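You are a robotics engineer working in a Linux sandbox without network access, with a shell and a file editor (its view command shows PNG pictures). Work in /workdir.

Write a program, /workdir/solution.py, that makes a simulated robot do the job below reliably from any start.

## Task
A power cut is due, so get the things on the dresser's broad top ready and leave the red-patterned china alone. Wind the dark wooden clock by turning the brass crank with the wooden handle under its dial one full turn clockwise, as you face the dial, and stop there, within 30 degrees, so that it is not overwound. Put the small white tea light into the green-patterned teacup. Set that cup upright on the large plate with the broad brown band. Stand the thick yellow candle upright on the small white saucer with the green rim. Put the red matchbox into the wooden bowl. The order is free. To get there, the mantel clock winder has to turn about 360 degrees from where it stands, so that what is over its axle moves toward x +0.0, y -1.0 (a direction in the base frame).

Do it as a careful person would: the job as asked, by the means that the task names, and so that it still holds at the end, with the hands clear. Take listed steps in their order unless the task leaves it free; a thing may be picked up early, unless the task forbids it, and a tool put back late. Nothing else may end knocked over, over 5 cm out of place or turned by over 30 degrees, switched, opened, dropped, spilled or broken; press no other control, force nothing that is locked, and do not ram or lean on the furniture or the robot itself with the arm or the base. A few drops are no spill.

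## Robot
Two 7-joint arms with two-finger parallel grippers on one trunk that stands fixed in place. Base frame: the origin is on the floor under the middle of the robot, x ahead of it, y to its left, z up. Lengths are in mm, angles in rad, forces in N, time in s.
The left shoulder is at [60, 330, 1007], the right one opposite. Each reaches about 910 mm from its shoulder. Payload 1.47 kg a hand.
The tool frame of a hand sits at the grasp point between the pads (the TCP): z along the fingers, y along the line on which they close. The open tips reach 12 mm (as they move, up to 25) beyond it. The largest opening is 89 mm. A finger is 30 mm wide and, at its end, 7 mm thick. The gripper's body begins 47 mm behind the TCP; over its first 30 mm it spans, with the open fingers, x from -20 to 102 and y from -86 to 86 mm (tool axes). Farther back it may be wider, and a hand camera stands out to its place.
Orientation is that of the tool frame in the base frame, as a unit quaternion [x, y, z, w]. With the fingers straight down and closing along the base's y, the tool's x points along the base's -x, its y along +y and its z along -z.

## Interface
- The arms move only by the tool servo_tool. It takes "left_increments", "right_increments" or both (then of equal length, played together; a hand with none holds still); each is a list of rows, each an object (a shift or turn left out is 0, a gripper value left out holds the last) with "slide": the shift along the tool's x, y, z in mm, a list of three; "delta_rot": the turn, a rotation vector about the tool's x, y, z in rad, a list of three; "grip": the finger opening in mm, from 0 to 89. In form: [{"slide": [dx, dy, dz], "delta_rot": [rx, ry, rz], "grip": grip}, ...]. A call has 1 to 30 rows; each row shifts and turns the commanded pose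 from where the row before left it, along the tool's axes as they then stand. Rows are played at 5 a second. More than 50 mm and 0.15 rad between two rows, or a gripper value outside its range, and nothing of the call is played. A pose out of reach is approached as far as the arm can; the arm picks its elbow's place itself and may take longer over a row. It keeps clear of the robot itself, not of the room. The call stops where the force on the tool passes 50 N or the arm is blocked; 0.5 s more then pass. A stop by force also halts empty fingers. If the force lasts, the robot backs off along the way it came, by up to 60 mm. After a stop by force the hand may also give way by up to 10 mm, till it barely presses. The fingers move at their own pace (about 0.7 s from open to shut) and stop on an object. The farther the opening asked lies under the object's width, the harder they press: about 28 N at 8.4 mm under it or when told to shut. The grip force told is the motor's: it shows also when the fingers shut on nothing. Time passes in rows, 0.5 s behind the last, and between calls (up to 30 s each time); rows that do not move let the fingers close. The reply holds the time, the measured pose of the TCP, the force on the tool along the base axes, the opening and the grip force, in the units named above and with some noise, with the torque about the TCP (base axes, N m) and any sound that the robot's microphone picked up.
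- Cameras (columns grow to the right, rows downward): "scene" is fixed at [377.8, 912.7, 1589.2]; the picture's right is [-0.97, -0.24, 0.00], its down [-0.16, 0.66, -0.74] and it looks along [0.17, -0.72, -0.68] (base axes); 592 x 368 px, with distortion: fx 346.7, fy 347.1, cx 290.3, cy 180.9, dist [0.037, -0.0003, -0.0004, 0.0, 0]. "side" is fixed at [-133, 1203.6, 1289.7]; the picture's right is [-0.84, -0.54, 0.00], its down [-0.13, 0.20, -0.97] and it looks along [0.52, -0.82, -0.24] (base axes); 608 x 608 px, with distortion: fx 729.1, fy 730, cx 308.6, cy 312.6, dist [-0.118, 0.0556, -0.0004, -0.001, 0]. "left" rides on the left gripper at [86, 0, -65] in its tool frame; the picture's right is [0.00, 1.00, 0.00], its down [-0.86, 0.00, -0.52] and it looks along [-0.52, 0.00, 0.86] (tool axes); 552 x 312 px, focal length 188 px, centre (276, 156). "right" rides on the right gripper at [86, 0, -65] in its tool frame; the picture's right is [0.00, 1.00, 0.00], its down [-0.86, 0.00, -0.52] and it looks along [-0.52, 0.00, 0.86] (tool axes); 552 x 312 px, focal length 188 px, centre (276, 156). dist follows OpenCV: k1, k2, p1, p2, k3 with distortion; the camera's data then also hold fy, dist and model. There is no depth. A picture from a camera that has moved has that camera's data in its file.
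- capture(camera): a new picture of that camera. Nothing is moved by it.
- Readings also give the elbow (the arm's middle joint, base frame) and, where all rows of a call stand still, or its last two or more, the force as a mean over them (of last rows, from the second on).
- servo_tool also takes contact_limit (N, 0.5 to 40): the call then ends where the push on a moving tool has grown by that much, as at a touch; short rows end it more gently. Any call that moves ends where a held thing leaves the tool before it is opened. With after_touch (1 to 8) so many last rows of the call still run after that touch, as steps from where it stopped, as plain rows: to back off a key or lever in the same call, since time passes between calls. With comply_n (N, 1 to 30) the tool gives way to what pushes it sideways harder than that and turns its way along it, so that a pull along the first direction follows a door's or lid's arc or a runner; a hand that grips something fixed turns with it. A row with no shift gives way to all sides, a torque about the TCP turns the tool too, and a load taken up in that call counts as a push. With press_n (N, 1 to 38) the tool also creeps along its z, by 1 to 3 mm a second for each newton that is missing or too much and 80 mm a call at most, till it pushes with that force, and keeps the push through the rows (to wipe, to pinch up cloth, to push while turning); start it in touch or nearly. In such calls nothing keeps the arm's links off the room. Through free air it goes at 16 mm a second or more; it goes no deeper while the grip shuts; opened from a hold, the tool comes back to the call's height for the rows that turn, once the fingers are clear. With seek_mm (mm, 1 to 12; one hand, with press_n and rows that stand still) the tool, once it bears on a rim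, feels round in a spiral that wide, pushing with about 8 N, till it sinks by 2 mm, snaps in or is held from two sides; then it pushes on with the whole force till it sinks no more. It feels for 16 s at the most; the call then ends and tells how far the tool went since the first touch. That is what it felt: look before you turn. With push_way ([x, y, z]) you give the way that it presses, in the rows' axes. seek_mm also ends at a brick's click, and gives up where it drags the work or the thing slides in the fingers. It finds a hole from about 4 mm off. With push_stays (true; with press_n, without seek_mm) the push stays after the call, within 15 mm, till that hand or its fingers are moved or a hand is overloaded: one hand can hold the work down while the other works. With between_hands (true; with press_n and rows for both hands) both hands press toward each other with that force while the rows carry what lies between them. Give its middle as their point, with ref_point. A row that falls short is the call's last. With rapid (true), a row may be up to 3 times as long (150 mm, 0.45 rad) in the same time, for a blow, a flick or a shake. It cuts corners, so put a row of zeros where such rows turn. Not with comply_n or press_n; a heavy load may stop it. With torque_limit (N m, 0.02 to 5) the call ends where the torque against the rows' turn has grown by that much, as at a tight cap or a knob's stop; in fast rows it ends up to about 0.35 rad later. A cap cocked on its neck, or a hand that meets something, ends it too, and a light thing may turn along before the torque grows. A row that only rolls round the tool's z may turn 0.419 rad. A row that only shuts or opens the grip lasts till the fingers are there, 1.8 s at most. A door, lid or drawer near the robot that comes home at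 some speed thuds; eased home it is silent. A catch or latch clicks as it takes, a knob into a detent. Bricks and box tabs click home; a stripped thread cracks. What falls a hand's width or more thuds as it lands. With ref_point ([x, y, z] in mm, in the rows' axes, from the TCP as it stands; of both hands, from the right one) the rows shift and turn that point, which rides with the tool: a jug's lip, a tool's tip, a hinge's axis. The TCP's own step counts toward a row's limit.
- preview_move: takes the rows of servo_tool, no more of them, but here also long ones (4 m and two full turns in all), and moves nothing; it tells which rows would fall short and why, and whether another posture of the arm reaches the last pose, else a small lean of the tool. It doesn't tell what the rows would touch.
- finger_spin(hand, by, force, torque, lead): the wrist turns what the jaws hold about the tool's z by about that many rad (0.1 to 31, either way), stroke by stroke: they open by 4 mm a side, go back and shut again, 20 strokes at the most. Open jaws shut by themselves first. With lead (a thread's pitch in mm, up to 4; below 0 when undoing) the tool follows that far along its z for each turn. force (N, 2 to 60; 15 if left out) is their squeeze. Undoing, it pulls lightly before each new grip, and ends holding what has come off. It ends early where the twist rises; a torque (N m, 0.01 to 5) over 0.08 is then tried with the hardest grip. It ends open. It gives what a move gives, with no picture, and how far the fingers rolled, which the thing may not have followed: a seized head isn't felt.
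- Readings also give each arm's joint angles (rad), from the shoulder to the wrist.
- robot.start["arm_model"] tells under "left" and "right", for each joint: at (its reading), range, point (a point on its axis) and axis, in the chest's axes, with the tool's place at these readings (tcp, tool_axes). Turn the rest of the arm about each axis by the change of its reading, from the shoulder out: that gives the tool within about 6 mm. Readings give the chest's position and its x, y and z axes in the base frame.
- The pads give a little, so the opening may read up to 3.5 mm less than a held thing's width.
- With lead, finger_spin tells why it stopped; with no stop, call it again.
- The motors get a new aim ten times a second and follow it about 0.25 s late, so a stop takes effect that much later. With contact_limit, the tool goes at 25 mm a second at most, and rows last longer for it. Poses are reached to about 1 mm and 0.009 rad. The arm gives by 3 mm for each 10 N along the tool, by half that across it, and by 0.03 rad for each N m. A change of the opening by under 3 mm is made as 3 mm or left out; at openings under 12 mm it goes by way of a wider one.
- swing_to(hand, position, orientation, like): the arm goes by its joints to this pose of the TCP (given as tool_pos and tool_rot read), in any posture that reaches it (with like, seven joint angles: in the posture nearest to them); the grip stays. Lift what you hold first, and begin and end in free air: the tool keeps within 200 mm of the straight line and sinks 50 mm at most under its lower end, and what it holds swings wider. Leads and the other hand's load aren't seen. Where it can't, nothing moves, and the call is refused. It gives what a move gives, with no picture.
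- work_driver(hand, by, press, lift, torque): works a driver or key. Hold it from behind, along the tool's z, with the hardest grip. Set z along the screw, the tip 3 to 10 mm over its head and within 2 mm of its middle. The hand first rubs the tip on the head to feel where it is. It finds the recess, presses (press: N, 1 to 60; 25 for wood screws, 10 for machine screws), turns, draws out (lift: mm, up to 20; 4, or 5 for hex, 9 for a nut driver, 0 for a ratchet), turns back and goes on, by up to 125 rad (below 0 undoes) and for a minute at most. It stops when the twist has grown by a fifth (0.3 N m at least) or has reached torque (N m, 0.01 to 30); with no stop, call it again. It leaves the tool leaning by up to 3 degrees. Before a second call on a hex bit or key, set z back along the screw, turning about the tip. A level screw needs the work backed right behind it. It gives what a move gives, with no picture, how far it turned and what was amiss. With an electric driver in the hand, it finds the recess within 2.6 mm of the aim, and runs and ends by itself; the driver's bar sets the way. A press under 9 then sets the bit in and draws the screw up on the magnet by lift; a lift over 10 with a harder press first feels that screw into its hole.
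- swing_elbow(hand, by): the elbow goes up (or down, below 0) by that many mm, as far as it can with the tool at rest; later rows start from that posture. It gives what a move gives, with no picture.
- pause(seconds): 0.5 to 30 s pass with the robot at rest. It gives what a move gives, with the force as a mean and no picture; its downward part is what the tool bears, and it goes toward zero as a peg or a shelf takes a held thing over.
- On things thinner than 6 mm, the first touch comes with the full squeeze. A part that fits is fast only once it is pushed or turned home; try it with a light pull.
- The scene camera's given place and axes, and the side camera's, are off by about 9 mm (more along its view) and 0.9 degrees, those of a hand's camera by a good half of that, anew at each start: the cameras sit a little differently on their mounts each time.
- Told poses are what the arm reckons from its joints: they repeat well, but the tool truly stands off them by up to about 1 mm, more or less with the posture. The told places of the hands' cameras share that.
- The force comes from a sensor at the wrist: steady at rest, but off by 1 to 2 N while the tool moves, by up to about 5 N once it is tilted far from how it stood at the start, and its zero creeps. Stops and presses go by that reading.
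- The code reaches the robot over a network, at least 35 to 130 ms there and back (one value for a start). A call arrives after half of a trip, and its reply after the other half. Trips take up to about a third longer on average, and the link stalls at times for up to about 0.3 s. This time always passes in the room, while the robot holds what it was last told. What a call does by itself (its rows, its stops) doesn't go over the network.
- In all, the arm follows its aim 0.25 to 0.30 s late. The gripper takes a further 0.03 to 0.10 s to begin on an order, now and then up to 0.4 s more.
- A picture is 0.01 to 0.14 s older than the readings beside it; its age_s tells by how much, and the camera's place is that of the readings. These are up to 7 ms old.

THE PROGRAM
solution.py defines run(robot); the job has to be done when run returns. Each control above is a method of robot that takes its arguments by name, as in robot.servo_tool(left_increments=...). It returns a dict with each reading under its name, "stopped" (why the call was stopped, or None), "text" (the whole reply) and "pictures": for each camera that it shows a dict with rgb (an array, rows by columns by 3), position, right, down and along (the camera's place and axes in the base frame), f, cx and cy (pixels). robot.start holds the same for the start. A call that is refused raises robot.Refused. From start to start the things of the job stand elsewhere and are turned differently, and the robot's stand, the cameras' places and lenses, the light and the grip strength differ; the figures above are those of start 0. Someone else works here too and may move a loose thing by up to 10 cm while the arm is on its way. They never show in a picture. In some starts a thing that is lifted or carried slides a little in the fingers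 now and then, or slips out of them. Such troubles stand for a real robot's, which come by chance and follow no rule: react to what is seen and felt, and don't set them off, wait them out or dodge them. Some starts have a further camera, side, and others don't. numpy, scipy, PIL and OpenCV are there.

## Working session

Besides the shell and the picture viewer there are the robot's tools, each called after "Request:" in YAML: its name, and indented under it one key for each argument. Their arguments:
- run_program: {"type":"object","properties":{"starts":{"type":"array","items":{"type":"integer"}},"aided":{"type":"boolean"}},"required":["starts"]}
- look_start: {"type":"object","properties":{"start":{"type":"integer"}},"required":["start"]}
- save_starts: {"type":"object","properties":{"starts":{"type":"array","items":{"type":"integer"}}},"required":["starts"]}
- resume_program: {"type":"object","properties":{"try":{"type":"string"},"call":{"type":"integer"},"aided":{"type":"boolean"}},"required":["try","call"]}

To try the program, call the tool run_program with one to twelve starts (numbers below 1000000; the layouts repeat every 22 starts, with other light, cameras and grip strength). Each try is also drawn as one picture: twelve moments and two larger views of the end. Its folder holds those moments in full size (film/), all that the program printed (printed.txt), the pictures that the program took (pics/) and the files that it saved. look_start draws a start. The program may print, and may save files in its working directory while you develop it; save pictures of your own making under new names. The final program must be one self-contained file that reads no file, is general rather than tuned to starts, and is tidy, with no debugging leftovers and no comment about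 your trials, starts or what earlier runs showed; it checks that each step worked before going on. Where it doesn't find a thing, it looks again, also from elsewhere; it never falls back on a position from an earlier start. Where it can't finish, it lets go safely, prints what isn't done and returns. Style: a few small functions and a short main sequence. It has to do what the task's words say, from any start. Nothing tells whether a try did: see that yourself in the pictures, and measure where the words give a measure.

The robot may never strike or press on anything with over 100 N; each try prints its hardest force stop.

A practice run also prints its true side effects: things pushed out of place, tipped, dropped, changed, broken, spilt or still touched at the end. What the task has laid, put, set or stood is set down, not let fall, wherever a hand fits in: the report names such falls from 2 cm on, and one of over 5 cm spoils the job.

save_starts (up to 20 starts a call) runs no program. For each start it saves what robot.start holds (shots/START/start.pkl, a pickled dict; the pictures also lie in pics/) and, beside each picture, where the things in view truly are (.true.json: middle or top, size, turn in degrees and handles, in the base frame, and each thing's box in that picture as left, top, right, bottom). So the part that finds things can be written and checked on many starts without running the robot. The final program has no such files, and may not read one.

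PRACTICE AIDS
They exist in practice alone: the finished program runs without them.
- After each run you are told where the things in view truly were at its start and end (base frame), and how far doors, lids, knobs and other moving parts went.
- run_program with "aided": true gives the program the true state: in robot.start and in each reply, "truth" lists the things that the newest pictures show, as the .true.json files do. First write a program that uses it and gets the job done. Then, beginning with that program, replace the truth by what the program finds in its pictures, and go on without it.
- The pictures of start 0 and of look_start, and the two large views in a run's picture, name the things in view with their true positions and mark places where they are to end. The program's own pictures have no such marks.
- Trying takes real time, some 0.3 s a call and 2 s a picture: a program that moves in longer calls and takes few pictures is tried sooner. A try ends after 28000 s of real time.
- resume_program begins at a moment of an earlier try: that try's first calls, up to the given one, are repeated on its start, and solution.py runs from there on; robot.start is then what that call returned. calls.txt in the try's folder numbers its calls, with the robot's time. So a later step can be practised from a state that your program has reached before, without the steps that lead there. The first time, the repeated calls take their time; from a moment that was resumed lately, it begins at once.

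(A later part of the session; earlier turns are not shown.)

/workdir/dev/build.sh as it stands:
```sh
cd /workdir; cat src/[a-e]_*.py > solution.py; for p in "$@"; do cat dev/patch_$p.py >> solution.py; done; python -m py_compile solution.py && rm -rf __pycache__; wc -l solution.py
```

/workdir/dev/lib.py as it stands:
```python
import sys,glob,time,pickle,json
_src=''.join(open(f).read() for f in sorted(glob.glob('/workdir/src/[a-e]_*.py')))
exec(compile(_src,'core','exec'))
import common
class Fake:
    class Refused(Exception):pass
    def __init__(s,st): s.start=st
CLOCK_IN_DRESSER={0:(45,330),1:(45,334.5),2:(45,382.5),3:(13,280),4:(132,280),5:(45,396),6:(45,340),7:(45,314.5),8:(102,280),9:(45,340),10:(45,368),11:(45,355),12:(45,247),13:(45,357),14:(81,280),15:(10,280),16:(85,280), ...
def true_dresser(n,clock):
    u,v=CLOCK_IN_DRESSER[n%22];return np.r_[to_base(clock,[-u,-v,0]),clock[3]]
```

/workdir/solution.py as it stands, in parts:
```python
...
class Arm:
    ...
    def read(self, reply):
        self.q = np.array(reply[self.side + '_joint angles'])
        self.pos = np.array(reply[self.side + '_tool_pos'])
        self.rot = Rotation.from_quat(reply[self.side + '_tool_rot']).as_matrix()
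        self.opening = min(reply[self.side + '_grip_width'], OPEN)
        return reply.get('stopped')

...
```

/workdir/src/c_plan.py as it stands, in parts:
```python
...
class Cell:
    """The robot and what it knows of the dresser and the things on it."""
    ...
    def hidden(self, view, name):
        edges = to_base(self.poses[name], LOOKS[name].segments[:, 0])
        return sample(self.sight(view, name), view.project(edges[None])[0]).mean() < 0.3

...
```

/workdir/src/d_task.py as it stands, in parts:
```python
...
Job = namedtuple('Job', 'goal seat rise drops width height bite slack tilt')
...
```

```bash
cd /workdir && cat src/c_plan.py
```

```text
# ---------------------------------------------------------------- planning

LEVERS = np.array([650, 650, 450, 450, 250, 280, 120])


def detours(arm, ends, count):
    """Random postures round and between two ends that keep the tilt of an end's tool; most are drawn back a little."""
    end = RANDOM.integers(2, size=count)
    spread, share, back, upward = RANDOM.uniform(size=(4, count))
    q = ends[end]
    q[:, 0] += spread ** 2 * (share * (ends[1 - end, 0] - q[:, 0]) + RANDOM.normal(0, 0.25, count))
    _, _, pos, rot = arm.chain(q)
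    pos[:, :2] -= (pos - arm.shoulder)[:, :2] * (np.sqrt(spread) * (0.65 * back - 0.08))[:, None]
    pos[:, 2] += spread ** 2 * (upward - 0.15) * (150 if arm.cargo else 400)
    twist = Rotation.from_rotvec(np.outer(spread * RANDOM.normal(0, 0.3, count), UP)).as_matrix()
    q, reached = arm.solve(pos, twist @ rot, q)
    return q[reached]


def apart(q, other):
    return np.linalg.norm((q - other) * LEVERS, axis=-1)


def route(arm, goal, gaps):
    """The postures that lead to goal with all gaps kept open. Short detours are tried first, and low ones for a load."""
    def clear(start, end):
        room = gaps(np.linspace(start, end, int(apart(start, end) / 14) + 3))
        return (room >= np.minimum(margin, np.minimum(room[0], room[-1])) - 2).all()

    def link(tree, node):
        nearest = sorted(tree[1:], key=lambda path: apart(path[-1], node))[:2]
        return next((path + [node] for path in tree[:1] + nearest if clear(path[-1], node)), None)

    trees = [[[arm.q]], [[goal]]]
    for margin in (18, 14, 10, 8, 6, 6):
        if clear(arm.q, goal):
            return [goal]
        nodes = detours(arm, np.array([arm.q, goal]), 250)
        nodes = nodes[gaps(nodes).min(1) > 0.7 * margin]
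        cost = apart(nodes, arm.q) + apart(nodes, goal) + 5 * bool(arm.cargo) * arm.chain(nodes)[2][:, 2]
        for node in nodes[np.argsort(cost)]:
            there, back = links = [link(tree, node) for tree in trees]
            if there and back:
                return there[1:] + back[-2::-1]
            for tree, path in zip(trees, links):
                tree += [path] if path else []
    raise Setback(f'no clear way for the {arm.side} arm')


DISHES = {'plate': (70, 4), 'saucer': (35, 4), 'bowl': (60, 8)}
Cargo = namedtuple('Cargo', 'name hold outline foot ahead up')
Way = namedtuple('Way', 'cost arm rot stops postures opening option')


class Cell:
    """The robot and what it knows of the dresser and the things on it."""

    def __init__(self, robot):
        self.robot, self.arms = robot, [Arm(robot, 'left'), Arm(robot, 'right')]
        self.cameras = {arm.side: Camera(arm, robot.start['pictures'][arm.side]) for arm in self.arms}
        self.first_views = [View(picture, self.arms, self.cameras.get(name)) for name, picture in robot.start['pictures'].items()]
        self.poses = {'dresser': find_dresser(self.first_views)}
        self.poses['clutter'] = self.poses['dresser']
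        self.rests, self.shunned, self.lost, self.fallen = {}, [], set(), set()

    def other(self, arm):
        return self.arms[1 - self.arms.index(arm)]

    def carrier(self):
        return next((arm for arm in self.arms if arm.cargo), None)

    def things(self, without=()):
        return np.vstack([placed(SHAPES[name], pose) for name, pose in self.poses.items() if name not in without])

    def obstacles(self, arm, other_q, without=()):
        columns = [placed([drum(70, 0, 900), drum(100, 900, 1070)], np.r_[each.shoulder[:2], 0, 0]) for each in self.arms]
        other = [] if other_q is None else [self.other(arm).solids(other_q)]
        return np.vstack([self.things(without), STAND, *columns, *other])

    def ways(self, arm, rot, stops, cost, opening=OPEN, without=()):
        """The feasible ones of many options; in each the hand keeps its axes `rot` and visits a row of `stops`."""
        solids = self.obstacles(arm, self.rests.get(self.other(arm)), without)
        cost, opening = cost + np.zeros(len(rot)), opening + np.zeros(len(rot))
        for axes in self.shunned:
            cost += 8 * (np.einsum('nij,ij->n', rot, axes) > 2.85)
        near = np.linalg.norm(stops - 247 * rot[:, :, 2] - 76 * rot[:, :, 0] - arm.shoulder, axis=-1).max(0) < 700
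        live, q, postures = np.flatnonzero(np.isfinite(cost) & near), None, np.zeros((len(stops), len(rot), 7))
        for stop, posture in zip(stops, postures):
            if not len(live):
                return []
            q, reached = arm.solve(stop[live], rot[live], q)
            posture[live], gaps = q, arm.gaps(q, opening[live], solids)
            strain = q ** 2 @ [0, 0, 0.12, 0, 0.12, 0, 0.04] + 0.5 * np.exp((arm.LOW[3] - q[:, 3]) / 0.15)
            cost[live] += (2 * np.exp(-gaps.clip(0) / 8).sum(1) + strain) / len(stops)
            good = reached & (gaps.min(1) > 0)
            live, q = live[good], q[good]
        cost += apart(postures[0], arm.q) / 8000
        return [Way(cost[i], arm, rot[i], np.array(stops)[:, i], postures[:, i], opening[i], i) for i in live]

    def move(self, arm, goal, tries=3):
        """Takes the arm to these joint angles, planning anew if it strays. A load stays upright and over the dresser."""
        cargo, dresser = arm.cargo, self.poses['dresser']
        solids = self.obstacles(arm, self.other(arm).q, [cargo.name] if cargo else [])

        def gaps(q):
            room = arm.gaps(q, arm.opening, solids)
            if not cargo:
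                return room
            _, _, pos, rot = arm.chain(q)
            load = distances(pos[:, None] + cargo.outline @ rot.transpose(0, 2, 1), solids).min(1)
            return np.c_[room, load, 450 * ((rot @ cargo.up)[:, 2] - 0.94), to_own(dresser, pos)[:, 0] - 20]

        for q in route(arm, goal, gaps):
            for part in np.linspace(arm.q, q, int(abs(q - arm.q)[:6].max() / 0.8) + 2)[1:]:
                arm.swing(part)
                if tries and apart(arm.q, part) > 300 and apart(part, goal) > 1:
                    return self.move(arm, goal, tries - 1)

    def rest(self, arm):
        """Folds the arm away beside the dresser."""
        if arm not in self.rests:
            heading = np.radians(np.arange(-75, 76, 15))
            spots = arm.shoulder + turned([230, 0, 230], heading)
            self.rests[arm] = best(self.ways(arm, facing(heading, 0 * heading), [spots], abs(heading + 1.05 * arm.sense))).postures[0]
        if abs(arm.q - self.rests[arm]).max() > 0.2:
            self.move(arm, self.rests[arm])

    def travel(self, way, index):
        """Takes a hand to a stop of its way, with the other arm folded away."""
        arm = way.arm
        self.rest(self.other(arm))
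        if not arm.cargo:
            arm.grip(min(arm.opening, way.opening))
        self.move(arm, way.postures[index])
        if not arm.cargo:
            arm.grip(way.opening)

    def snap(self, arm):
        return View(self.robot.capture(camera=arm.side)['pictures'][arm.side], self.arms, self.cameras[arm.side])

    def look_at(self, point, turn, reach, tilt=0.9):
        """Takes a picture of a point from about this distance, turn from the front and tilt of the hand."""
        carrier = self.carrier()
        swing, lean, farther = grid(np.radians(np.arange(-75, 76, 15)), [0] if carrier else (-0.4, -0.2, 0, 0.2, 0.4), (0.8, 1, 1.2)).T
        camera = np.c_[86 - 0.36 * reach * farther, 0 * farther, 0.93 * reach * farther - 65]
        rot = facing(self.poses['dresser'][3] + turn + swing, (carrier.cargo.hold[0] if carrier else tilt) + lean)
        pos = point - np.einsum('nij,nj->ni', rot, camera)
        cost = swing ** 2 + 4 * lean ** 2 + 4 * (farther - 1) ** 2
        if carrier:
            cramped = distances(pos, self.things([carrier.cargo.name])).min(1) < 95
            cost[cramped | (to_own(self.poses['dresser'], pos)[:, 0] < 40)] = np.inf
        way = best([way for arm in ([carrier] if carrier else self.arms) for way in self.ways(arm, rot, [pos], cost)])
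        self.travel(way, 0)
        return self.snap(way.arm)

    def looks(self, spots, tilt=0.9):
        """Yields pictures of each (point, distance), first from the front and then from either side."""
        for turn in (0, 0.6, -0.6):
            for point, reach in spots:
                with suppress(Setback):
                    yield self.look_at(point, turn, reach, tilt)

    def overviews(self):
        return [(to_base(self.poses['dresser'], [220, v, 0]), 460) for v in (320, 0, -320)]

    def overlook(self):
        views = list(islice(self.looks(self.overviews()), 3))
        if not views:
            raise Setback('the dresser is out of reach')
        return views

    def sight(self, view, name):
        """The part of a view in which a thing would not be hidden by the arms, their loads or taller things."""
        free = view.free.copy()
        for load in view.loads:
            view.cover(free, load)
        for other in set(self.poses) & set(LOOKS) - {'bowl' if name == 'matchbox' else name}:
            for part in outline(other).reshape(len(SHAPES[other]), -1, 3):
                if outline(other)[:, 2].max() > outline(name)[:, 2].max():
                    view.cover(free, to_base(self.poses[other], part))
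        return free

    def hidden(self, view, name):
        edges = to_base(self.poses[name], LOOKS[name].segments[:, 0])
        return sample(self.sight(view, name), view.project(edges[None])[0]).mean() < 0.3

    def seated(self, name, poses):
        """The poses at the height of what lies under them."""
        poses = np.array(poses)
        poses[..., 2] = TOP
        for dish, (radius, floor) in DISHES.items():
            if dish in self.poses and name in JOBS:
                poses[..., 2] += floor * (np.linalg.norm((poses - self.poses[dish])[..., :2], axis=-1) < radius)
        return poses

    def scorer(self, name, views, look=None):
        """Scores poses of a thing by the views. The clock is expected to face the front."""
        masks, front = [self.sight(view, name) for view in views], self.poses['dresser'][3]
        return lambda poses: (fit(look or LOOKS[name], self.seated(name, poses), views, masks, name not in YAWS)
                              - (name == 'clock') * abs(poses[:, 3] - front))

    def locate(self, name, views, reach=None, look=None):
        """The pose that best explains the views and its score: anywhere, or within reach of the last one and rather close to it."""
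        dresser, score = self.poses['dresser'], self.scorer(name, views, look)
        step = np.clip((min(view.centre[2] for view in views) - TOP) / 60, 3, 7) * (2 if name == 'clock' else 1)
        places = to_base(dresser, grid(np.arange(0, 530, step), np.arange(-500, 500, step), [0]))

        def away(points):
            return np.linalg.norm(points[:, :2] - self.poses[name][:2], axis=1) if reach else np.zeros(len(points))
        if name == 'vase':
            places = places[distances(places + 20 * UP, self.things([name, 'clutter'])).min(1) > 12]
        places, yaws = places[away(places) <= away(places).min() + (reach or 0)], dresser[3] + YAWS.get(name, np.zeros(1))
        poses = np.c_[np.repeat(places, len(yaws), 0), np.tile(yaws, len(places))]
        pose = search(lambda tries: score(tries) - (away(tries) / 80 - 0.05).clip(0, 0.15), poses, (step, step, 0, np.ptp(yaws[:2])))
        return self.seated(name, pose), score(pose[None])[0]

    def cup_yaw(self, foot, views):
        """Where the handle of a cup at this place points; unless the views are clear, where it pointed before."""
        turns, before = np.arange(-np.pi, np.pi, 0.04), self.poses['cup'][3]
        masks = [self.sight(view, 'cup') for view in views]
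        for view, mask in zip(views, masks):
            view.cover(mask, foot + ring(38, 56))
        scores = fit(CUP_HANDLE, np.r_[foot, before] + np.outer(turns, [0, 0, 0, 1]), views, masks)
        scores -= np.minimum(abs(turns), 0.5)
        return before + turns[scores.argmax()] * (scores.max() > CUP_HANDLE.least)

    def find(self, name, views, reach=None, look=None, glare=0):
        """Notes where the views show a thing; tells whether they do. Where it was expected, glare may cost it some score."""
        pose, score = self.locate(name, views, reach, look)
        if score + glare * (np.linalg.norm((pose - self.poses[name])[:2]) < 8) < (look or LOOKS[name]).least:
            return False
        before = self.poses[name][3]
        pose[3] = self.cup_yaw(pose[:3], views) if name == 'cup' else before + (name in YAWS) * wrap(2 * (pose[3] - before)) / 2
        self.poses[name] = pose
        return True

    def check(self, name, view):
        """Finds a thing again and gives how far it is from where it was thought to be; too far is a setback."""
        before = self.poses[name]
        if not self.find(name, [view], 120, glare=GLARE.get(name, 0)):
            self.lost.add(name)
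            raise Setback(f'the {name} is not in sight')
        shift = self.poses[name] - before
        if np.linalg.norm(shift[:2]) > 7 or abs(shift[3]) > 0.15:
            raise Setback(f'the {name} is not where it was')
        return shift[:3]

    def seek(self, name):
        """Looks for a lost thing from three places at a time, first where it seemed to be, keeping off the dresser."""
        if name in self.lost:
            self.poses['clutter'] = self.poses['dresser'] - [0, 0, 140, 0]
            rounds = [self.looks([(self.poses[name][:3], 300)])] + [self.looks(self.overviews())] * 3
            found = any(views and self.find(name, views) for views in (list(islice(each, 3)) for each in rounds))
            del self.poses['clutter']
            if not found:
                raise Setback(f'the {name} is nowhere to be seen')
            self.lost.remove(name)

    def look_into_cup(self, view):
        """Stops tracking the tea light if the view shows it in the cup; tells whether it does."""
        if self.locate('cup', [view], 6, IN_CUP)[1] > IN_CUP.least:
            del self.poses['tea light']
            self.lost.discard('tea light')
        return 'tea light' not in self.poses

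    def has_slid(self, arm):
        """Whether the camera shows a round load hanging well below where it was gripped."""
        view, shifts = self.snap(arm), grid((-2, 0, 2), (-2, 0, 2), np.arange(-26, 5, 2), [0])
        scores = fit(LOOKS[arm.cargo.name], arm.cargo_pose() + shifts, [view], [view.free], True)
        return scores[shifts[:, 2] < -11].max() > scores[shifts[:, 2] > -7].max() + 0.06

    def refresh(self, views):
        """Finds each thing again, near its last place if it is there, and seeks those that the views do not show."""
        self.lost = {name for name in LOOKS if name in self.poses and not (self.find(name, views, 25) or self.find(name, views))}
        self.poses.pop('clutter', None)
        for name in sorted(self.lost):
            with suppress(Setback):
                self.seek(name)

    def calibrate(self, views):
        """Tilts the hand cameras so that all views agree on where the things stand."""
        names, sightings = [name for name in LOOKS if name not in ('clock', 'vase', 'saucer')], []
        for index, name in enumerate(names):
            middle = LOOKS[name].segments[0, 0, 2] * UP
            for view in views:
                pose, score = climb(self.scorer(name, [view]), self.poses[name], (5, 5, 0, 0), 5)
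                if score > 1.3:
                    sightings.append((view, index, self.poses[name][:3] + middle, view.project(pose[:3] + middle)[0]))

        def errors(values):
            for camera, tilt in zip(self.cameras.values(), values[:6].reshape(2, 3)):
                camera.tilt = Rotation.from_rotvec(0.006 * tilt).as_matrix()
            shifts = np.c_[20 * values[6:].reshape(-1, 2), np.zeros(len(names))]
            return np.concatenate([values] + [(view.project(point + shifts[index])[0] - pixel) / 0.4 for view, index, point, pixel in sightings])
        errors(least_squares(errors, np.zeros(6 + 2 * len(names)), loss='soft_l1').x)

    def clock_views(self):
        return self.looks([(to_base(self.poses['clock'], [-20, 0, 100]), 280)], 1.35)

    def read_crank(self, expected):
        """Looks at the clock from the front; gives the angle of its crank, within half a turn of the expected one."""
        angles = expected + np.arange(-np.pi, np.pi, 0.02)
        for view in self.clock_views():
            if self.find('clock', [view], 120, CLOCK_FACE):
                self.poses['crank'] = self.poses['clock']
                scores = crank_fit(view, self.poses['clock'], angles)
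                if scores.max() > 1.2:
                    return angles[scores.argmax()]
        raise Setback('the crank is not to be seen')

    def survey(self):
        """Finds the things from above, keeping high over the dresser until they are known."""
        views = self.overlook()
        for name in LOOKS:
            self.poses[name] = self.locate(name, views)[0]
        self.poses['crank'] = self.poses['clock']
        views += islice(self.clock_views(), 1)
        self.calibrate(views + [view for view in self.first_views if view.camera])
        self.poses['dresser'] = find_dresser(views, self.poses['dresser'])
        self.refresh(views)


def best(ways):
    if not ways:
        raise Setback('out of reach')
    return min(ways, key=lambda way: way.cost)
```

```bash
cd /workdir && cat src/d_task.py
```

```text
# ---------------------------------------------------------------- moving things

Job = namedtuple('Job', 'goal seat rise drops width height bite slack tilt')
JOBS = {
    'tea light': Job('cup', seat=37, rise=40, drops=[0], width=38, height=13, bite=7, slack=4.5, tilt=20),
    'matchbox': Job('bowl', seat=8, rise=48, drops=[0, 5, 11, 18], width=37, height=13, bite=10, slack=10, tilt=60),
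    'cup': Job('plate', seat=4, rise=30, drops=[0], width=75, height=57, bite=24, slack=14, tilt=60),
    'candle': Job('saucer', seat=4, rise=26, drops=[0], width=60, height=70, bite=20, slack=20, tilt=60),
}
TALL = ('cup', 'candle')
NEAR = {'plate': 35, 'saucer': 18, 'bowl': 48}
HEADINGS = np.radians(np.arange(-180, 180, 10))
BACK = 70
LIFT = 24


def hold_point(name, foot, rot, width):
    """Where the TCP is when fingers with these axes hold a thing that stands at foot."""
    job = JOBS[name]
    height = np.maximum(job.height, 3 + abs(rot[:, 2]) @ [15, 0, job.bite])
    return foot + np.outer(height, UP) - (fingertip(width) - job.bite)[:, None] * rot[:, :, 2]


def grasps(cell, arm, name, pose):
    """Ways to grasp a thing, with their (tilt, width); each visits the grasp, a pose drawn back and one lifted."""
    job = JOBS[name]
    turn, tilt, short = grid(HEADINGS, np.radians(np.r_[0:job.tilt + 1:5]), [0, 12] if name == 'matchbox' else [0]).T
    width, room, cost = job.width + 0 * turn, 26, (tilt * 60 / job.tilt) ** 2 + short / 12
    if name == 'matchbox':
        lengthwise = abs(np.sin(turn)) > 0.75
        askew = np.arcsin(abs(np.where(lengthwise, np.cos(turn), np.sin(turn))))
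        width, room, cost = np.where(lengthwise, 60, 37), 24 + 38 * askew, cost + askew ** 2 * np.where(lengthwise, 25, 8) + short * lengthwise
    if name == 'cup':
        cost = cost + np.where(abs(np.sin(turn)) > 0.75, np.inf, np.sin(turn) ** 4)
    heading = turn + (pose[3] if name in ('matchbox', 'cup') else 0)
    rot = facing(heading, tilt)
    pos = hold_point(name, pose[:3] - short[:, None] * turned([1, 0, 0], heading), rot, width)
    found = cell.ways(arm, rot, [pos, pos - BACK * rot[:, :, 2], pos + LIFT * UP], cost, np.minimum(width + room, OPEN), [name])
    return [way._replace(option=(tilt[way.option], width[way.option])) for way in found]


def landings(cell, arm, name, spot, holds):
    """Ways to set a thing, held with one of these (tilt, width), on a spot of the dresser or, if None, on its goal."""
    job = JOBS[name]
    foot, rise, drops = (cell.poses[job.goal][:3] + job.seat * UP, job.rise, job.drops) if spot is None else (spot[:3], LIFT, [0])
    heading, hold, drop = grid(HEADINGS, np.arange(len(holds)), drops).T
    tilt, width = np.array(holds)[hold.astype(int)].T
    rot = facing(heading, tilt)
    seated = hold_point(name, foot, rot, width)
    pos = seated + np.outer(drop, UP)
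    found = cell.ways(arm, rot, [pos, pos - BACK * rot[:, :, 2], seated + rise * UP], (drop / 13) ** 2, width + job.slack, [name])
    return [way._replace(option=(tilt[way.option], width[way.option], drop[way.option])) for way in found]


def moves(cell, name, pose, spot):
    """The grasps of a thing at pose with which the same hand can also set it down."""
    found = []
    for arm in cell.arms:
        picks = grasps(cell, arm, name, pose)
        sets = landings(cell, arm, name, spot, sorted({pick.option for pick in picks})) if picks else []
        found += [pick._replace(cost=pick.cost + min(costs)) for pick in picks
                  if (costs := [way.cost for way in sets if way.option[:2] == pick.option])]
    return found


def free_spots(cell, name, near):
    """Bare places on the dresser, roomy ones near a point first."""
    spots = to_base(cell.poses['dresser'], grid(np.arange(70, 300, 50), np.arange(-400, 401, 50), [0]))
    room = distances(spots + 8 * UP, cell.things([name])[2:]).min(1)
    order = np.argsort(np.linalg.norm(spots - near, axis=1) - 3 * np.minimum(room, 90))
    return [np.r_[spots[i], cell.poses['dresser'][3]] for i in order if room[i] > 48]


def plan_move(cell, name):
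    """The best grasp and where it leads: to the goal (None), or to a spot from which that is easier to reach."""
    def cost(ways):
        return min([way.cost for way in ways], default=np.inf)
    pose, goal = cell.poses[name], cell.poses[JOBS[name].goal]
    first, via = moves(cell, name, pose, None), None
    total = cost(first)
    least = cost([way for arm in cell.arms for way in landings(cell, arm, name, None, [
        (tilt, JOBS[name].width) for tilt in np.radians(np.r_[0:JOBS[name].tilt + 1:5])])])
    for count, spot in enumerate(free_spots(cell, name, (pose[:3] + goal[:3]) / 2)[:20]):
        if total < least + 4 + count / 2 or np.isinf(least):
            break
        there = moves(cell, name, pose, spot)
        if there and (both := cost(there) + cost(moves(cell, name, spot, None)) + 1) < total:
            first, via, total = there, spot, both
    return best(first), via


def pick_up(cell, grasp, name):
    """Closes in on a thing, looking at it on the way, grips it and lifts it."""
    arm, (tilt, width), target = grasp.arm, grasp.option, grasp.stops[0]
    cell.travel(grasp, 1)
    try:
        for back in (BACK, BACK / 2):
            target = target + cell.check(name, cell.snap(arm))
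            if arm.slide(*(target - np.outer([back, back - BACK / 2], grasp.rot[:, 2])), step=6, contact_limit=4):
                cell.shunned.append(grasp.rot)
                raise Setback(f'the fingers met something beside the {name}')
        arm.grip(width - 12)
        if abs(arm.opening - width) > 6:
            cell.shunned.append(grasp.rot)
            raise Setback(f'the {name} was missed')
        pose = cell.poses[name]
        arm.cargo = Cargo(name, (tilt, width), (to_base(pose, outline(name)) - arm.pos) @ arm.rot,
                          *np.vstack([pose[:3] - arm.pos, turned([1, 0, 0], pose[3]), UP]) @ arm.rot)
        with suppress(Setback):
            arm.slide(arm.pos + LIFT * UP, step=8)
        if name in TALL and arm.holds() and cell.has_slid(arm):
            cell.shunned.append(grasp.rot)
            arm.slide(target, step=3, contact_limit=3)
            raise Setback(f'the {name} slid in the fingers')
    except Setback:
        arm.cargo = None
        arm.grip(grasp.opening)
        arm.slide(grasp.stops[1], step=12)
        raise


def aim(cell, landing, goal):
    """With the load over its goal, tells how far off the goal is. If the load hides it, looks from farther away."""
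    view = cell.snap(landing.arm)
    if cell.hidden(view, goal):
        view = next(cell.looks([(cell.poses[goal][:3], 260)]), view)
        cell.travel(landing, 2)
    return cell.check(goal, view)


def release(cell, arm, opening):
    cell.poses[arm.cargo.name], arm.cargo = arm.cargo_pose(), None
    arm.grip(opening)


def set_down(cell, arm, spot):
    """Lowers the load on a spot of the dresser or, if None, on its goal, lets go and looks at the result."""
    name, goal = arm.cargo.name, JOBS[arm.cargo.name].goal if spot is None else None
    cell.seek(goal)
    landing = best(landings(cell, arm, name, spot, [arm.cargo.hold]))
    cell.travel(landing, 2)
    target, back, above = landing.stops + (aim(cell, landing, goal) if goal else 0)
    arm.slide(above)
    arm.slide(target - (0 if goal == 'cup' or landing.option[2] else 10) * UP, step=3, contact_limit=3)
    if not arm.holds() or (arm.pos[2] > target[2] + 16 and name not in TALL):
        cell.shunned.append(landing.rot)
        arm.slide(above)
        raise Setback(f'the {name} did not come down as planned')
    release(cell, arm, landing.opening)
    if goal == 'cup':
        arm.grip(28)
    arm.slide(arm.pos + back - target, step=12)
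    cell.fallen.discard(name)
    view = cell.snap(arm)
    if not (goal == 'cup' and cell.look_into_cup(view)):
        with suppress(Setback):
            cell.check(name, view)


def deliver(cell, arm, spot):
    """Sets the load down as planned or else on a bare place; at worst, lowers it where it is until it touches."""
    name = arm.cargo.name
    for place in [spot] * 3 + free_spots(cell, name, arm.pos)[:15]:
        if arm.cargo and arm.holds():
            with reported(name):
                set_down(cell, arm, place)
    if arm.cargo:
        print(f'{name}: ' + ('no place to set it down' if arm.holds() else 'slipped out of the fingers'))
        cell.lost.add(name)
        cell.fallen.add(name)
        if arm.holds():
            with suppress(Setback):
                arm.slide(arm.pos + (TOP - 10 - arm.cargo_pose()[2]) * UP, step=5, contact_limit=3)
        release(cell, arm, arm.opening + 8 * arm.holds())
        cell.poses[name] = cell.seated(name, cell.poses[name])


def is_done(cell, name):
    goal = JOBS[name].goal
    if goal == 'cup':
        return name not in cell.poses
    return name not in cell.lost and np.linalg.norm((cell.poses[name] - cell.poses[goal])[:2]) < NEAR[goal]


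def attempt(cell, name):
    """Finds a thing and its goal if they are lost, and moves it. One that has fallen is set down anew, even on its goal."""
    job, goal = JOBS[name], JOBS[name].goal
    cell.seek(goal)
    if goal == 'cup' and name in cell.lost:
        with suppress(Setback):
            if cell.look_into_cup(cell.look_at(cell.poses[goal][:3], 0, 210, 0.4)):
                return
    cell.seek(name)
    if distances(cell.poses[goal][:3] + (job.seat + 20) * UP, cell.things([name, goal])).min() < 20:
        raise Setback(f'the {goal} is not free')
    if name in cell.fallen or not is_done(cell, name):
        grasp, spot = plan_move(cell, name)
        pick_up(cell, grasp, name)
        deliver(cell, grasp.arm, spot)


def put(cell, name):
    """Brings a thing to its goal, starting over after a setback; tells whether it is there."""
    cell.shunned, searches = [], 0
    for _ in range(9):
        if name not in cell.poses or (is_done(cell, name) and name not in cell.fallen) or searches > 1:
            break
        was_lost = set(cell.lost)
        with reported(name):
            attempt(cell, name)
        searches += bool(was_lost & cell.lost & {name, JOBS[name].goal})
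    return is_done(cell, name)


# ---------------------------------------------------------------- winding

PADDLE = 14


def pusher(clock, rot, angle):
    """Where the TCP is when the fingertips, with each of these tool axes, lie just behind the handle."""
    ahead = turned([0, np.cos(angle), np.sin(angle)], clock[3])
    behind = HANDLE + abs(ahead @ rot) @ [15, PADDLE / 2 + 7, 11]
    return to_base(clock, handle_at(angle, -73)) - np.outer(behind, ahead) - (fingertip(PADDLE) - 12) * rot[:, :, 2]


def handle_gap(clock, pos, rot, angle):
    balls = to_own(clock, hand_balls(pos, rot, PADDLE))
    return (np.linalg.norm(balls - handle_at(angle, balls[..., 0].clip(-86, 0)), axis=2) - HAND[:, 3]).min(1) - HANDLE


def strokes(cell, start, end):
    """Ways to push the handle from one angle to another; each begins drawn back and ends backed off."""
    clock = cell.poses['clock']
    turn, tilt = grid(np.radians(np.arange(-100, 101, 10)), np.radians(np.arange(16, 81, 8))).T
    rot, angles = facing(clock[3] + turn, tilt), np.linspace(start, end, int((end - start) / 0.5) + 2)
    pushing = [pusher(clock, rot, angle) for angle in angles]
    enter, leave = pusher(clock, rot, start - 0.4), pusher(clock, rot, end - 0.25)
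    overlap = -np.min([handle_gap(clock, pos, rot, angle) for pos, angle in zip(pushing, angles)], 0)
    passing = np.min([handle_gap(clock, pos - back * rot[:, :, 2], rot, angle) for back in range(0, 61, 20)
                      for pos, angle in ((enter, start), (leave, end))], 0)
    cost = np.where((overlap < 5) & (passing > 1), (overlap.clip(0) / 4) ** 2 + 3 / passing.clip(1), np.inf)
    stops = [enter - 75 * rot[:, :, 2], enter, *pushing, leave, leave - 75 * rot[:, :, 2]]
    return [way for arm in cell.arms for way in cell.ways(arm, rot, stops, cost, PADDLE, ['crank'])]


def plan_stroke(cell, start, goal):
    """The longest easy stroke toward the goal angle, at most half a turn, and where it ends."""
    options = []
    for end in {goal if goal - start < arc + 0.1 else min(start + arc, goal - 0.6) for arc in np.arange(0.5, 3.4, 0.4)}:
        options += [way._replace(cost=way.cost + 2 * (min(goal, start + 3.3) - end), option=end) for way in strokes(cell, start, end)]
    return best(options)


def push(cell, stroke, start):
    """Pushes the handle round with the fingertips and draws them back."""
    arm, rot, end, clock = stroke.arm, stroke.rot[None], stroke.option, cell.poses['clock']
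    angles = np.linspace(start - 0.4, end, int((end - start) / 0.12) + 4)
    path = np.array([pusher(clock, rot, angle)[0] for angle in angles])
    cell.travel(stroke, 0)
    try:
        stopped = arm.slide(stroke.stops[0], path[0], step=6, contact_limit=4)
        if not stopped:
            stopped = arm.slide(*path[1:], contact_limit=10)
            reached = angles[np.linalg.norm(path - arm.pos, axis=1).argmin()]
            arm.slide(pusher(clock, rot, reached - 0.25)[0], step=4)
    finally:
        arm.slide(arm.pos - 75 * stroke.rot[:, 2], step=12)
    if stopped:
        raise Setback('the fingers were stopped')


def wind(cell):
    """Turns the crank once round, looking at it after each stroke; tells whether it stands where it should."""
    angle, cell.shunned = cell.read_crank(0), []
    goal = angle + 2 * np.pi
    for _ in range(10):
        if angle > goal - 0.25:
            break
        stroke = plan_stroke(cell, angle, goal - 0.05)
        with reported('clock'):
            push(cell, stroke, angle)
        before, angle = angle, cell.read_crank((angle + stroke.option) / 2)
        if angle < before + 0.2:
            cell.shunned.append(stroke.rot)
    return abs(angle - goal) < 0.5


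def run(robot):
    cell, undone = Cell(robot), [*JOBS, 'clock']
    with reported('dresser'):
        cell.survey()
        undone = [name for name in JOBS if not put(cell, name)] + ['clock']
        with reported('clock'):
            if wind(cell):
                undone.pop()
        cell.refresh(cell.overlook())
        undone = [name for name in JOBS if not put(cell, name)] + [name for name in undone if name not in JOBS]
    for arm in cell.arms:
        with reported(arm.side + ' arm'):
            cell.rest(arm)
    print('Not done: ' + ', '.join(undone) if undone else 'All done.')
```

```bash
cd /workdir && ls; ls runs 2>/dev/null | tail -30; cat dev/patch_log.py; cat dev/s9.py; cat dev/data.py; cat dev/show.py
```

```text
dev
pics
runs
shots
solution.py
src
start0
010_start19
010_start20
010_start8
010_start9
011_start14
011_start25
011_start26
011_start27
012_start28
012_start29
012_start30
012_start31
012_start32
012_start36
013_start28
013_start33
013_start34
013_start35
013_start37
013_start38
013_start39
013_start40
014_start39
014_start41
014_start42
014_start43
014_start45
014_start46
014_start47
014_start66


# ---- dev only
import pickle, time
NAMES={'tea light':'tea light','teacup':'cup','saucer':'saucer','brown-rimmed plate':'plate','candle':'candle','matchbox':'matchbox','wooden dish':'bowl','pencil vase':'vase'}
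def truth_poses(things):
    out={}
    for t in things:
        if t['centre'][2]>1100: continue
        if t['name']=='mantel clock winder':
            out['clock']=np.r_[t['pivot'][:2],TOP,np.arctan2(t['axis'][1],t['axis'][0])]; out['crank']=np.radians(t['now'])
        elif t['name'] in NAMES:
            p=np.r_[t['centre'][:2],t['foot_top_z'][0],np.radians(t['yaw'])]
            if t['name']=='teacup': p[:3]=to_base(p,[-13,0,0])
            out[NAMES[t['name']]]=p
    return out
class Rec:
    def __init__(s,robot):
        s.robot=robot;s.start=robot.start;s.Refused=robot.Refused;s.log=[];s.truth=truth_poses(robot.start.get('truth',[]));s.t0=time.time()
    def __getattr__(s,name):
        def call(**k):
            r=getattr(s.robot,name)(**k);s.log.append((name,k,r));s.truth.update(truth_poses(r.get('truth') or []))
            if name=='swing_to':
                e=np.array(r[k['hand']+'_joint angles'])-k['like']
                if abs(e[[1,3,4,5,6]]).max()>.2: print('   swing off',e.round(2))
            if r.get('stopped') and not (k.get('contact_limit')==3): print('   stop',len(s.log),name,k.get('contact_limit'),r['stopped'][:110])
            return r
        return call
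_find=Cell.find;_read=Cell.read_crank;_locate=Cell.locate;_release=release;_plan=plan_move
def locate(self,*a):
    self.last=_locate(self,*a);return self.last
def find(self,name,views,reach=None,look=None,glare=0):
    ok=_find(self,name,views,reach,look,glare);T=self.robot.truth.get(name);e=self.last[0]-(T if T is not None else self.last[0])
    d=np.linalg.norm(e[:2]);least=(look or LOOKS[name]).least
    if name=='cup' and T is not None and ok and abs(wrap(self.poses[name][3]-T[3]))>.2:print('   handle off',len(self.robot.log),round(np.degrees(wrap(self.poses[name][3]-T[3]))))
    if not ok or d>(4.5 if len(views)==1 else 12) or self.last[1]<least+.04:print('   find',len(self.robot.log),name,len(views),reach,ok,'err',e[:3].round().tolist(),'score',round(self.last[1],2))
    return ok
def read_crank(self,expected):
    a=_read(self,expected);t=self.robot.truth.get('crank',0)
    if abs(a-t)>.12:print('   crank',round(np.degrees(a)),round(np.degrees(t)))
    return a
def plan_move(cell,name):
    g,spot=_plan(cell,name)
    if g.cost>4 or spot is not None:print('   plan',len(cell.robot.log),name,g.arm.side,round(np.degrees(g.option[0])),g.option[1],round(g.cost,1),'relay'*(spot is not None))
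    return g,spot
Cell.find=find;Cell.read_crank=read_crank;Cell.locate=locate
CELL=[];_init=Cell.__init__
def init(self,r):
    CELL.append(self);_init(self,r)
Cell.__init__=init
_run=run
def run(robot):
    rec=Rec(robot)
    try:_run(rec);rec.capture(camera='scene')
    finally:
        print('calls',len(rec.log),'real',round(time.time()-rec.t0),'cpu',round(time.process_time()))
        pickle.dump({k:c.tilt for k,c in CELL[0].cameras.items()},open('tilt.pkl','wb'))
        pickle.dump((robot.start,rec.log),open('log.pkl','wb'))
from s2 import *
import sys
def cell_at(run,i):
    s=views(run,lambda s:s['own'] and s['i']==i)[0];v=s['v'];T=s['T']
    if (run,s['cam']) in X:v.camera.tilt=Rotation.from_rotvec(X[run,s['cam']][3:]/300).as_matrix()
    f=f'/workdir/runs/{run}/tilt.pkl'
    if os.path.exists(f):v.camera.tilt=pickle.load(open(f,'rb'))[s['cam']]
    c=Cell.__new__(Cell);c.poses={k:p for k,p in T.items() if k!='crank' and k!=s['held']};c.poses['dresser']=true_dresser(int(run.split('start')[1]),T['clock']);c.lost=set()
    return c,v,T
def show(cases,cols=3,gain=.7):
  out=[]
  for run,i,n in cases:
    c,v,T=cell_at(run,i);lk={'face':CLOCK_FACE,'handle':CUP_HANDLE}.get(n) or LOOKS[n];n={'face':'clock','handle':'cup'}.get(n,n)
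    m=c.sight(v,n);p=T[n].copy();print(run,i,n,c.scorer(n,[v],lk)(p[None]).round(2),climb(c.scorer(n,[v],lk),p,(1,1,0,0),3)[1].round(2))
    if n not in YAWS and lk is not CUP_HANDLE:p[3]=np.arctan2(*(p[:2]-v.centre[:2])[::-1])
    im=(255*(v.rgb/255)**gain*(.6+.4*m[...,None])).astype(np.uint8);sg=to_base(p,lk[0]);a=v.match(sg[:,None],sg[:,:1],np.array([[[-9]*3,[9]*3]]),1+0*m)[0]-.98
    for g,aa in zip(sg,a):draw(v,np.array([[g[0]*.7+g[1]*.3,g[0]*.3+g[1]*.7]]),im,1,(0,255,0) if aa>.3 else (255,0,0) if aa<-.1 else (0,100,255))
    sp=to_base(p,lk[1]);col=sample(v.colour,v.project(sp)[0][None])[0];b=lk[2];l=np.minimum(col-b[:,0],b[:,1]-col).min(1)
    for q,ll in zip(v.project(sp)[0],l):
        if abs(q).max()<1e4:cv2.circle(im,tuple(q.round().astype(int)),1,(0,255,0) if ll>0 else (255,0,0),-1)
    out.append(im)
  while len(out)%cols:out.append(out[0]*0)
  cv2.imwrite('/tmp/a.png',np.vstack([np.hstack(out[i:i+cols]) for i in range(0,len(out),cols)])[...,::-1])
if __name__=='__main__':
    A=[a.split(',') for a in sys.argv[1:]];show([(f'{a[0]}_start{a[1]}',int(a[2]),a[3]) for a in A])
from lib import *
import lib,copy
np.set_printoptions(suppress=True,linewidth=200)
_p=open('/workdir/dev/patch_aided.py').read();exec(_p[:_p.index('class Rec')])
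def shots(run):
    """yields (index, picture, arms, owner, truth, held)"""
    st,log=pickle.load(open(f'/workdir/runs/{run}/log.pkl','rb'))
    rob=Fake(st);arms=[Arm(rob,'left'),Arm(rob,'right')];T=truth_poses(st.get('truth') or []);force={'left':0,'right':0};out=[]
    def add(i,cam,p):
        A=[copy.copy(a) for a in arms];own={'left':A[0],'right':A[1]}.get(cam);held=None
        if own and force[cam]>8 and own.opening>20 and T:
            held=min(('tea light','matchbox','cup','candle'),key=lambda n:np.linalg.norm(T[n][:3]+[0,0,JOBS[n].height]-own.pos)+(30 if abs(JOBS[n].width-own.opening)>6 and n!='matchbox' else 0))
        out.append(dict(i=i,cam=cam,pic=p,arms=A,own=own,T=dict(T),held=held))
    for cam,p in st['pictures'].items(): add(0,cam,p)
    for i,(n,k,r) in enumerate(log,1):
        T.update(truth_poses(r.get('truth') or []))
        if n=='capture': add(i,k['camera'],r['pictures'][k['camera']])
        else:
            for a in arms:a.read(r);force[a.side]=r[a.side+'_finger_force']
    first={}
    for s in out:
        for k,v in s['T'].items(): first.setdefault(k,v)
    for s in out: s['T']={**first,**s['T']}
    return out
RUNS=sorted(f.split('/')[-2] for f in glob.glob('/workdir/runs/01*/log.pkl'))
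import os
class FixedCam:
    def __init__(s,arm,off,woods):s.arm=arm;s.offset=off;s.tilt=np.eye(3);s.woods=list(woods)
    def learn(s,*a):pass
def views(run,keep=lambda s:True):
    S=shots(run);cams={};f=f'/workdir/dev/cache/{run}.pkl';offs=pickle.load(open(f,'rb')) if os.path.exists(f) else None
    for j,s in enumerate(S):
        a=s['own'];cam=None
        if a and s['held']:
            n=s['held'];a.cargo=Cargo(n,0,(to_base(s['T'][n],outline(n))-a.pos)@a.rot,0,0,0)
        if offs is None:
            if a:
                if s['cam'] not in cams:cams[s['cam']]=Camera(a,s['pic'])
                cams[s['cam']].arm=a
            s['v']=View(s['pic'],s['arms'],cams.get(s['cam']))
            s['off']=(cams[s['cam']].offset,list(cams[s['cam']].woods)) if a else None
        elif keep(s): s['v']=View(s['pic'],s['arms'],FixedCam(a,*offs[j]) if a else None)
    if offs is None:
        # survey views use the estimate as it stands after the survey
        end=[j for j,s in enumerate(S) if s['i']>0][3]
        offs=[next((t['off'] for t in S[:max(j,end)+1][::-1] if t['cam']==s['cam'])) for j,s in enumerate(S)]
        pickle.dump(offs,open(f,'wb'));return views(run,keep)
    return [s for s in S if 'v' in s]
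import pickle,sys,numpy as np
np.set_printoptions(suppress=True,linewidth=200)
st,log=pickle.load(open(f'/workdir/runs/{sys.argv[1]}/log.pkl','rb'))
a,b=int(sys.argv[2]),int(sys.argv[3])
for i,(n,k,r) in list(enumerate(log,1))[a-1:b]:
    if n=='capture': print(i,'cap',k['camera']);continue
    h=k.get('hand') or ('left' if 'left_increments' in k else 'right')
    if n=='swing_to': d="swing"
    else:
        rows=k[h+'_increments'];d='grip %.0f'%rows[0]['grip'] if 'grip' in rows[0] else 'slide %s n%d cl%s'%(np.sum([x['slide'] for x in rows],0).round(),len(rows),k.get('contact_limit'))
    print(i,h[0],d,'->',np.round(r[h+'_tool_pos']),r[h+'_grip_width'],np.round(r[h+'_ft_force']),(r['stopped'] or '')[:40])
```

```bash
cd /workdir/dev && python s9.py 014,45,30,cup 014,45,38,cup 014,45,40,cup 014,45,61,cup 014,45,68,cup 014,45,87,cup; cat ../runs/014_start45/printed.txt | head -50
```

```text
014_start45 30 cup [1.16] 1.3
014_start45 38 cup [1.1] 1.31
014_start45 40 cup [1.41] 1.43
014_start45 61 cup [1.22] 1.35
014_start45 68 cup [1.25] 1.4
014_start45 87 cup [1.44] 1.48
   find 30 cup 1 120 False err [-2.0, -2.0, 0.0] score 1.3
tea light: the cup is not in sight
   find 38 cup 1 120 True err [17.0, -9.0, 0.0] score 1.48
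tea light: the cup is not where it was
   find 40 cup 1 120 True err [20.0, -9.0, 0.0] score 1.49
tea light: the tea light did not come down as planned
   find 61 cup 1 120 True err [16.0, -16.0, 0.0] score 1.41
tea light: the cup is not where it was
   find 63 cup 1 120 True err [16.0, -18.0, 0.0] score 1.48
tea light: the tea light did not come down as planned
   find 68 cup 1 120 True err [23.0, -5.0, 0.0] score 1.46
tea light: the cup is not where it was
   find 87 cup 1 120 True err [24.0, 0.0, 0.0] score 1.44
tea light: the tea light did not come down as planned
tea light: the cup is not where it was
All done.
calls 207 real 371 cpu 40
```

View /tmp/a.png

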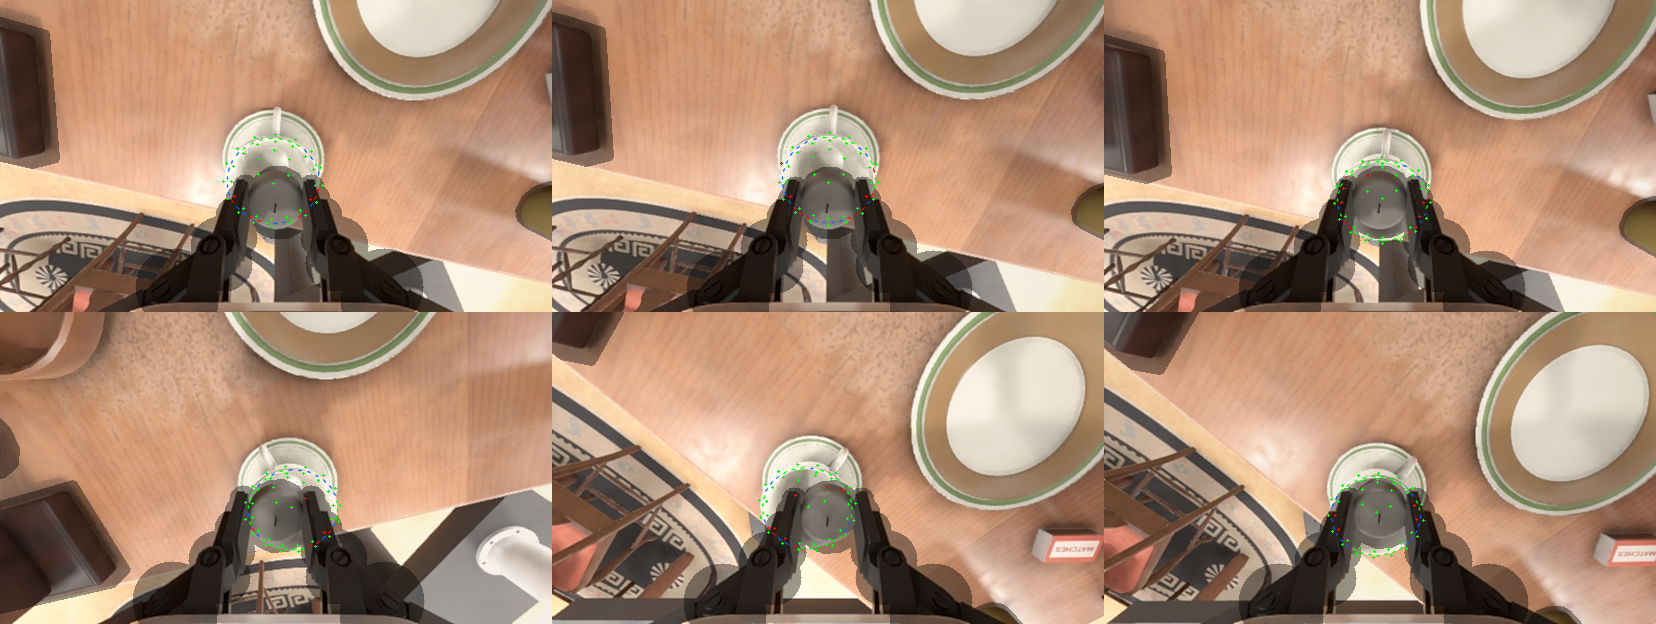

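```bash
cd /workdir && python - <<'E'
import re
p='src/d_task.py';s=open(p).read()
s=s.replace("Job('cup', seat=37, rise=40,","Job('cup', seat=37, rise=76,")
s=s.replace("    if cell.hidden(view, goal):\n","    if cell.share_in_sight(view, goal) < (0.6 if goal == 'cup' else 0.3):\n")
open(p,'w').write(s)
p='src/c_plan.py';s=open(p).read()
s=s.replace("def hidden(self, view, name):","def share_in_sight(self, view, name):").replace("[0]).mean() < 0.3","[0]).mean()")
open(p,'w').write(s)
p='dev/patch_log.py';s=open(p).read()
s=s.replace("Cell.find=find;","""_share=Cell.share_in_sight
def share(self,view,name):
    r=_share(self,view,name)
    if name=='cup':
        p,sc=_locate(self,name,[view],120);print('   cup share',len(self.robot.log),round(r,2),'err',(p-self.robot.truth.get(name,p))[:2].round(1),round(sc,2))
    return r
Cell.share_in_sight=share
Cell.find=find;""")
open(p,'w').write(s)
E
sh dev/build.sh log; grep -n "share_in_sight" solution.py | head
```

```text
1174 solution.py
662:    def share_in_sight(self, view, name):
932:    if cell.share_in_sight(view, goal) < (0.6 if goal == 'cup' else 0.3):
1155:_share=Cell.share_in_sight
1161:Cell.share_in_sight=share
```

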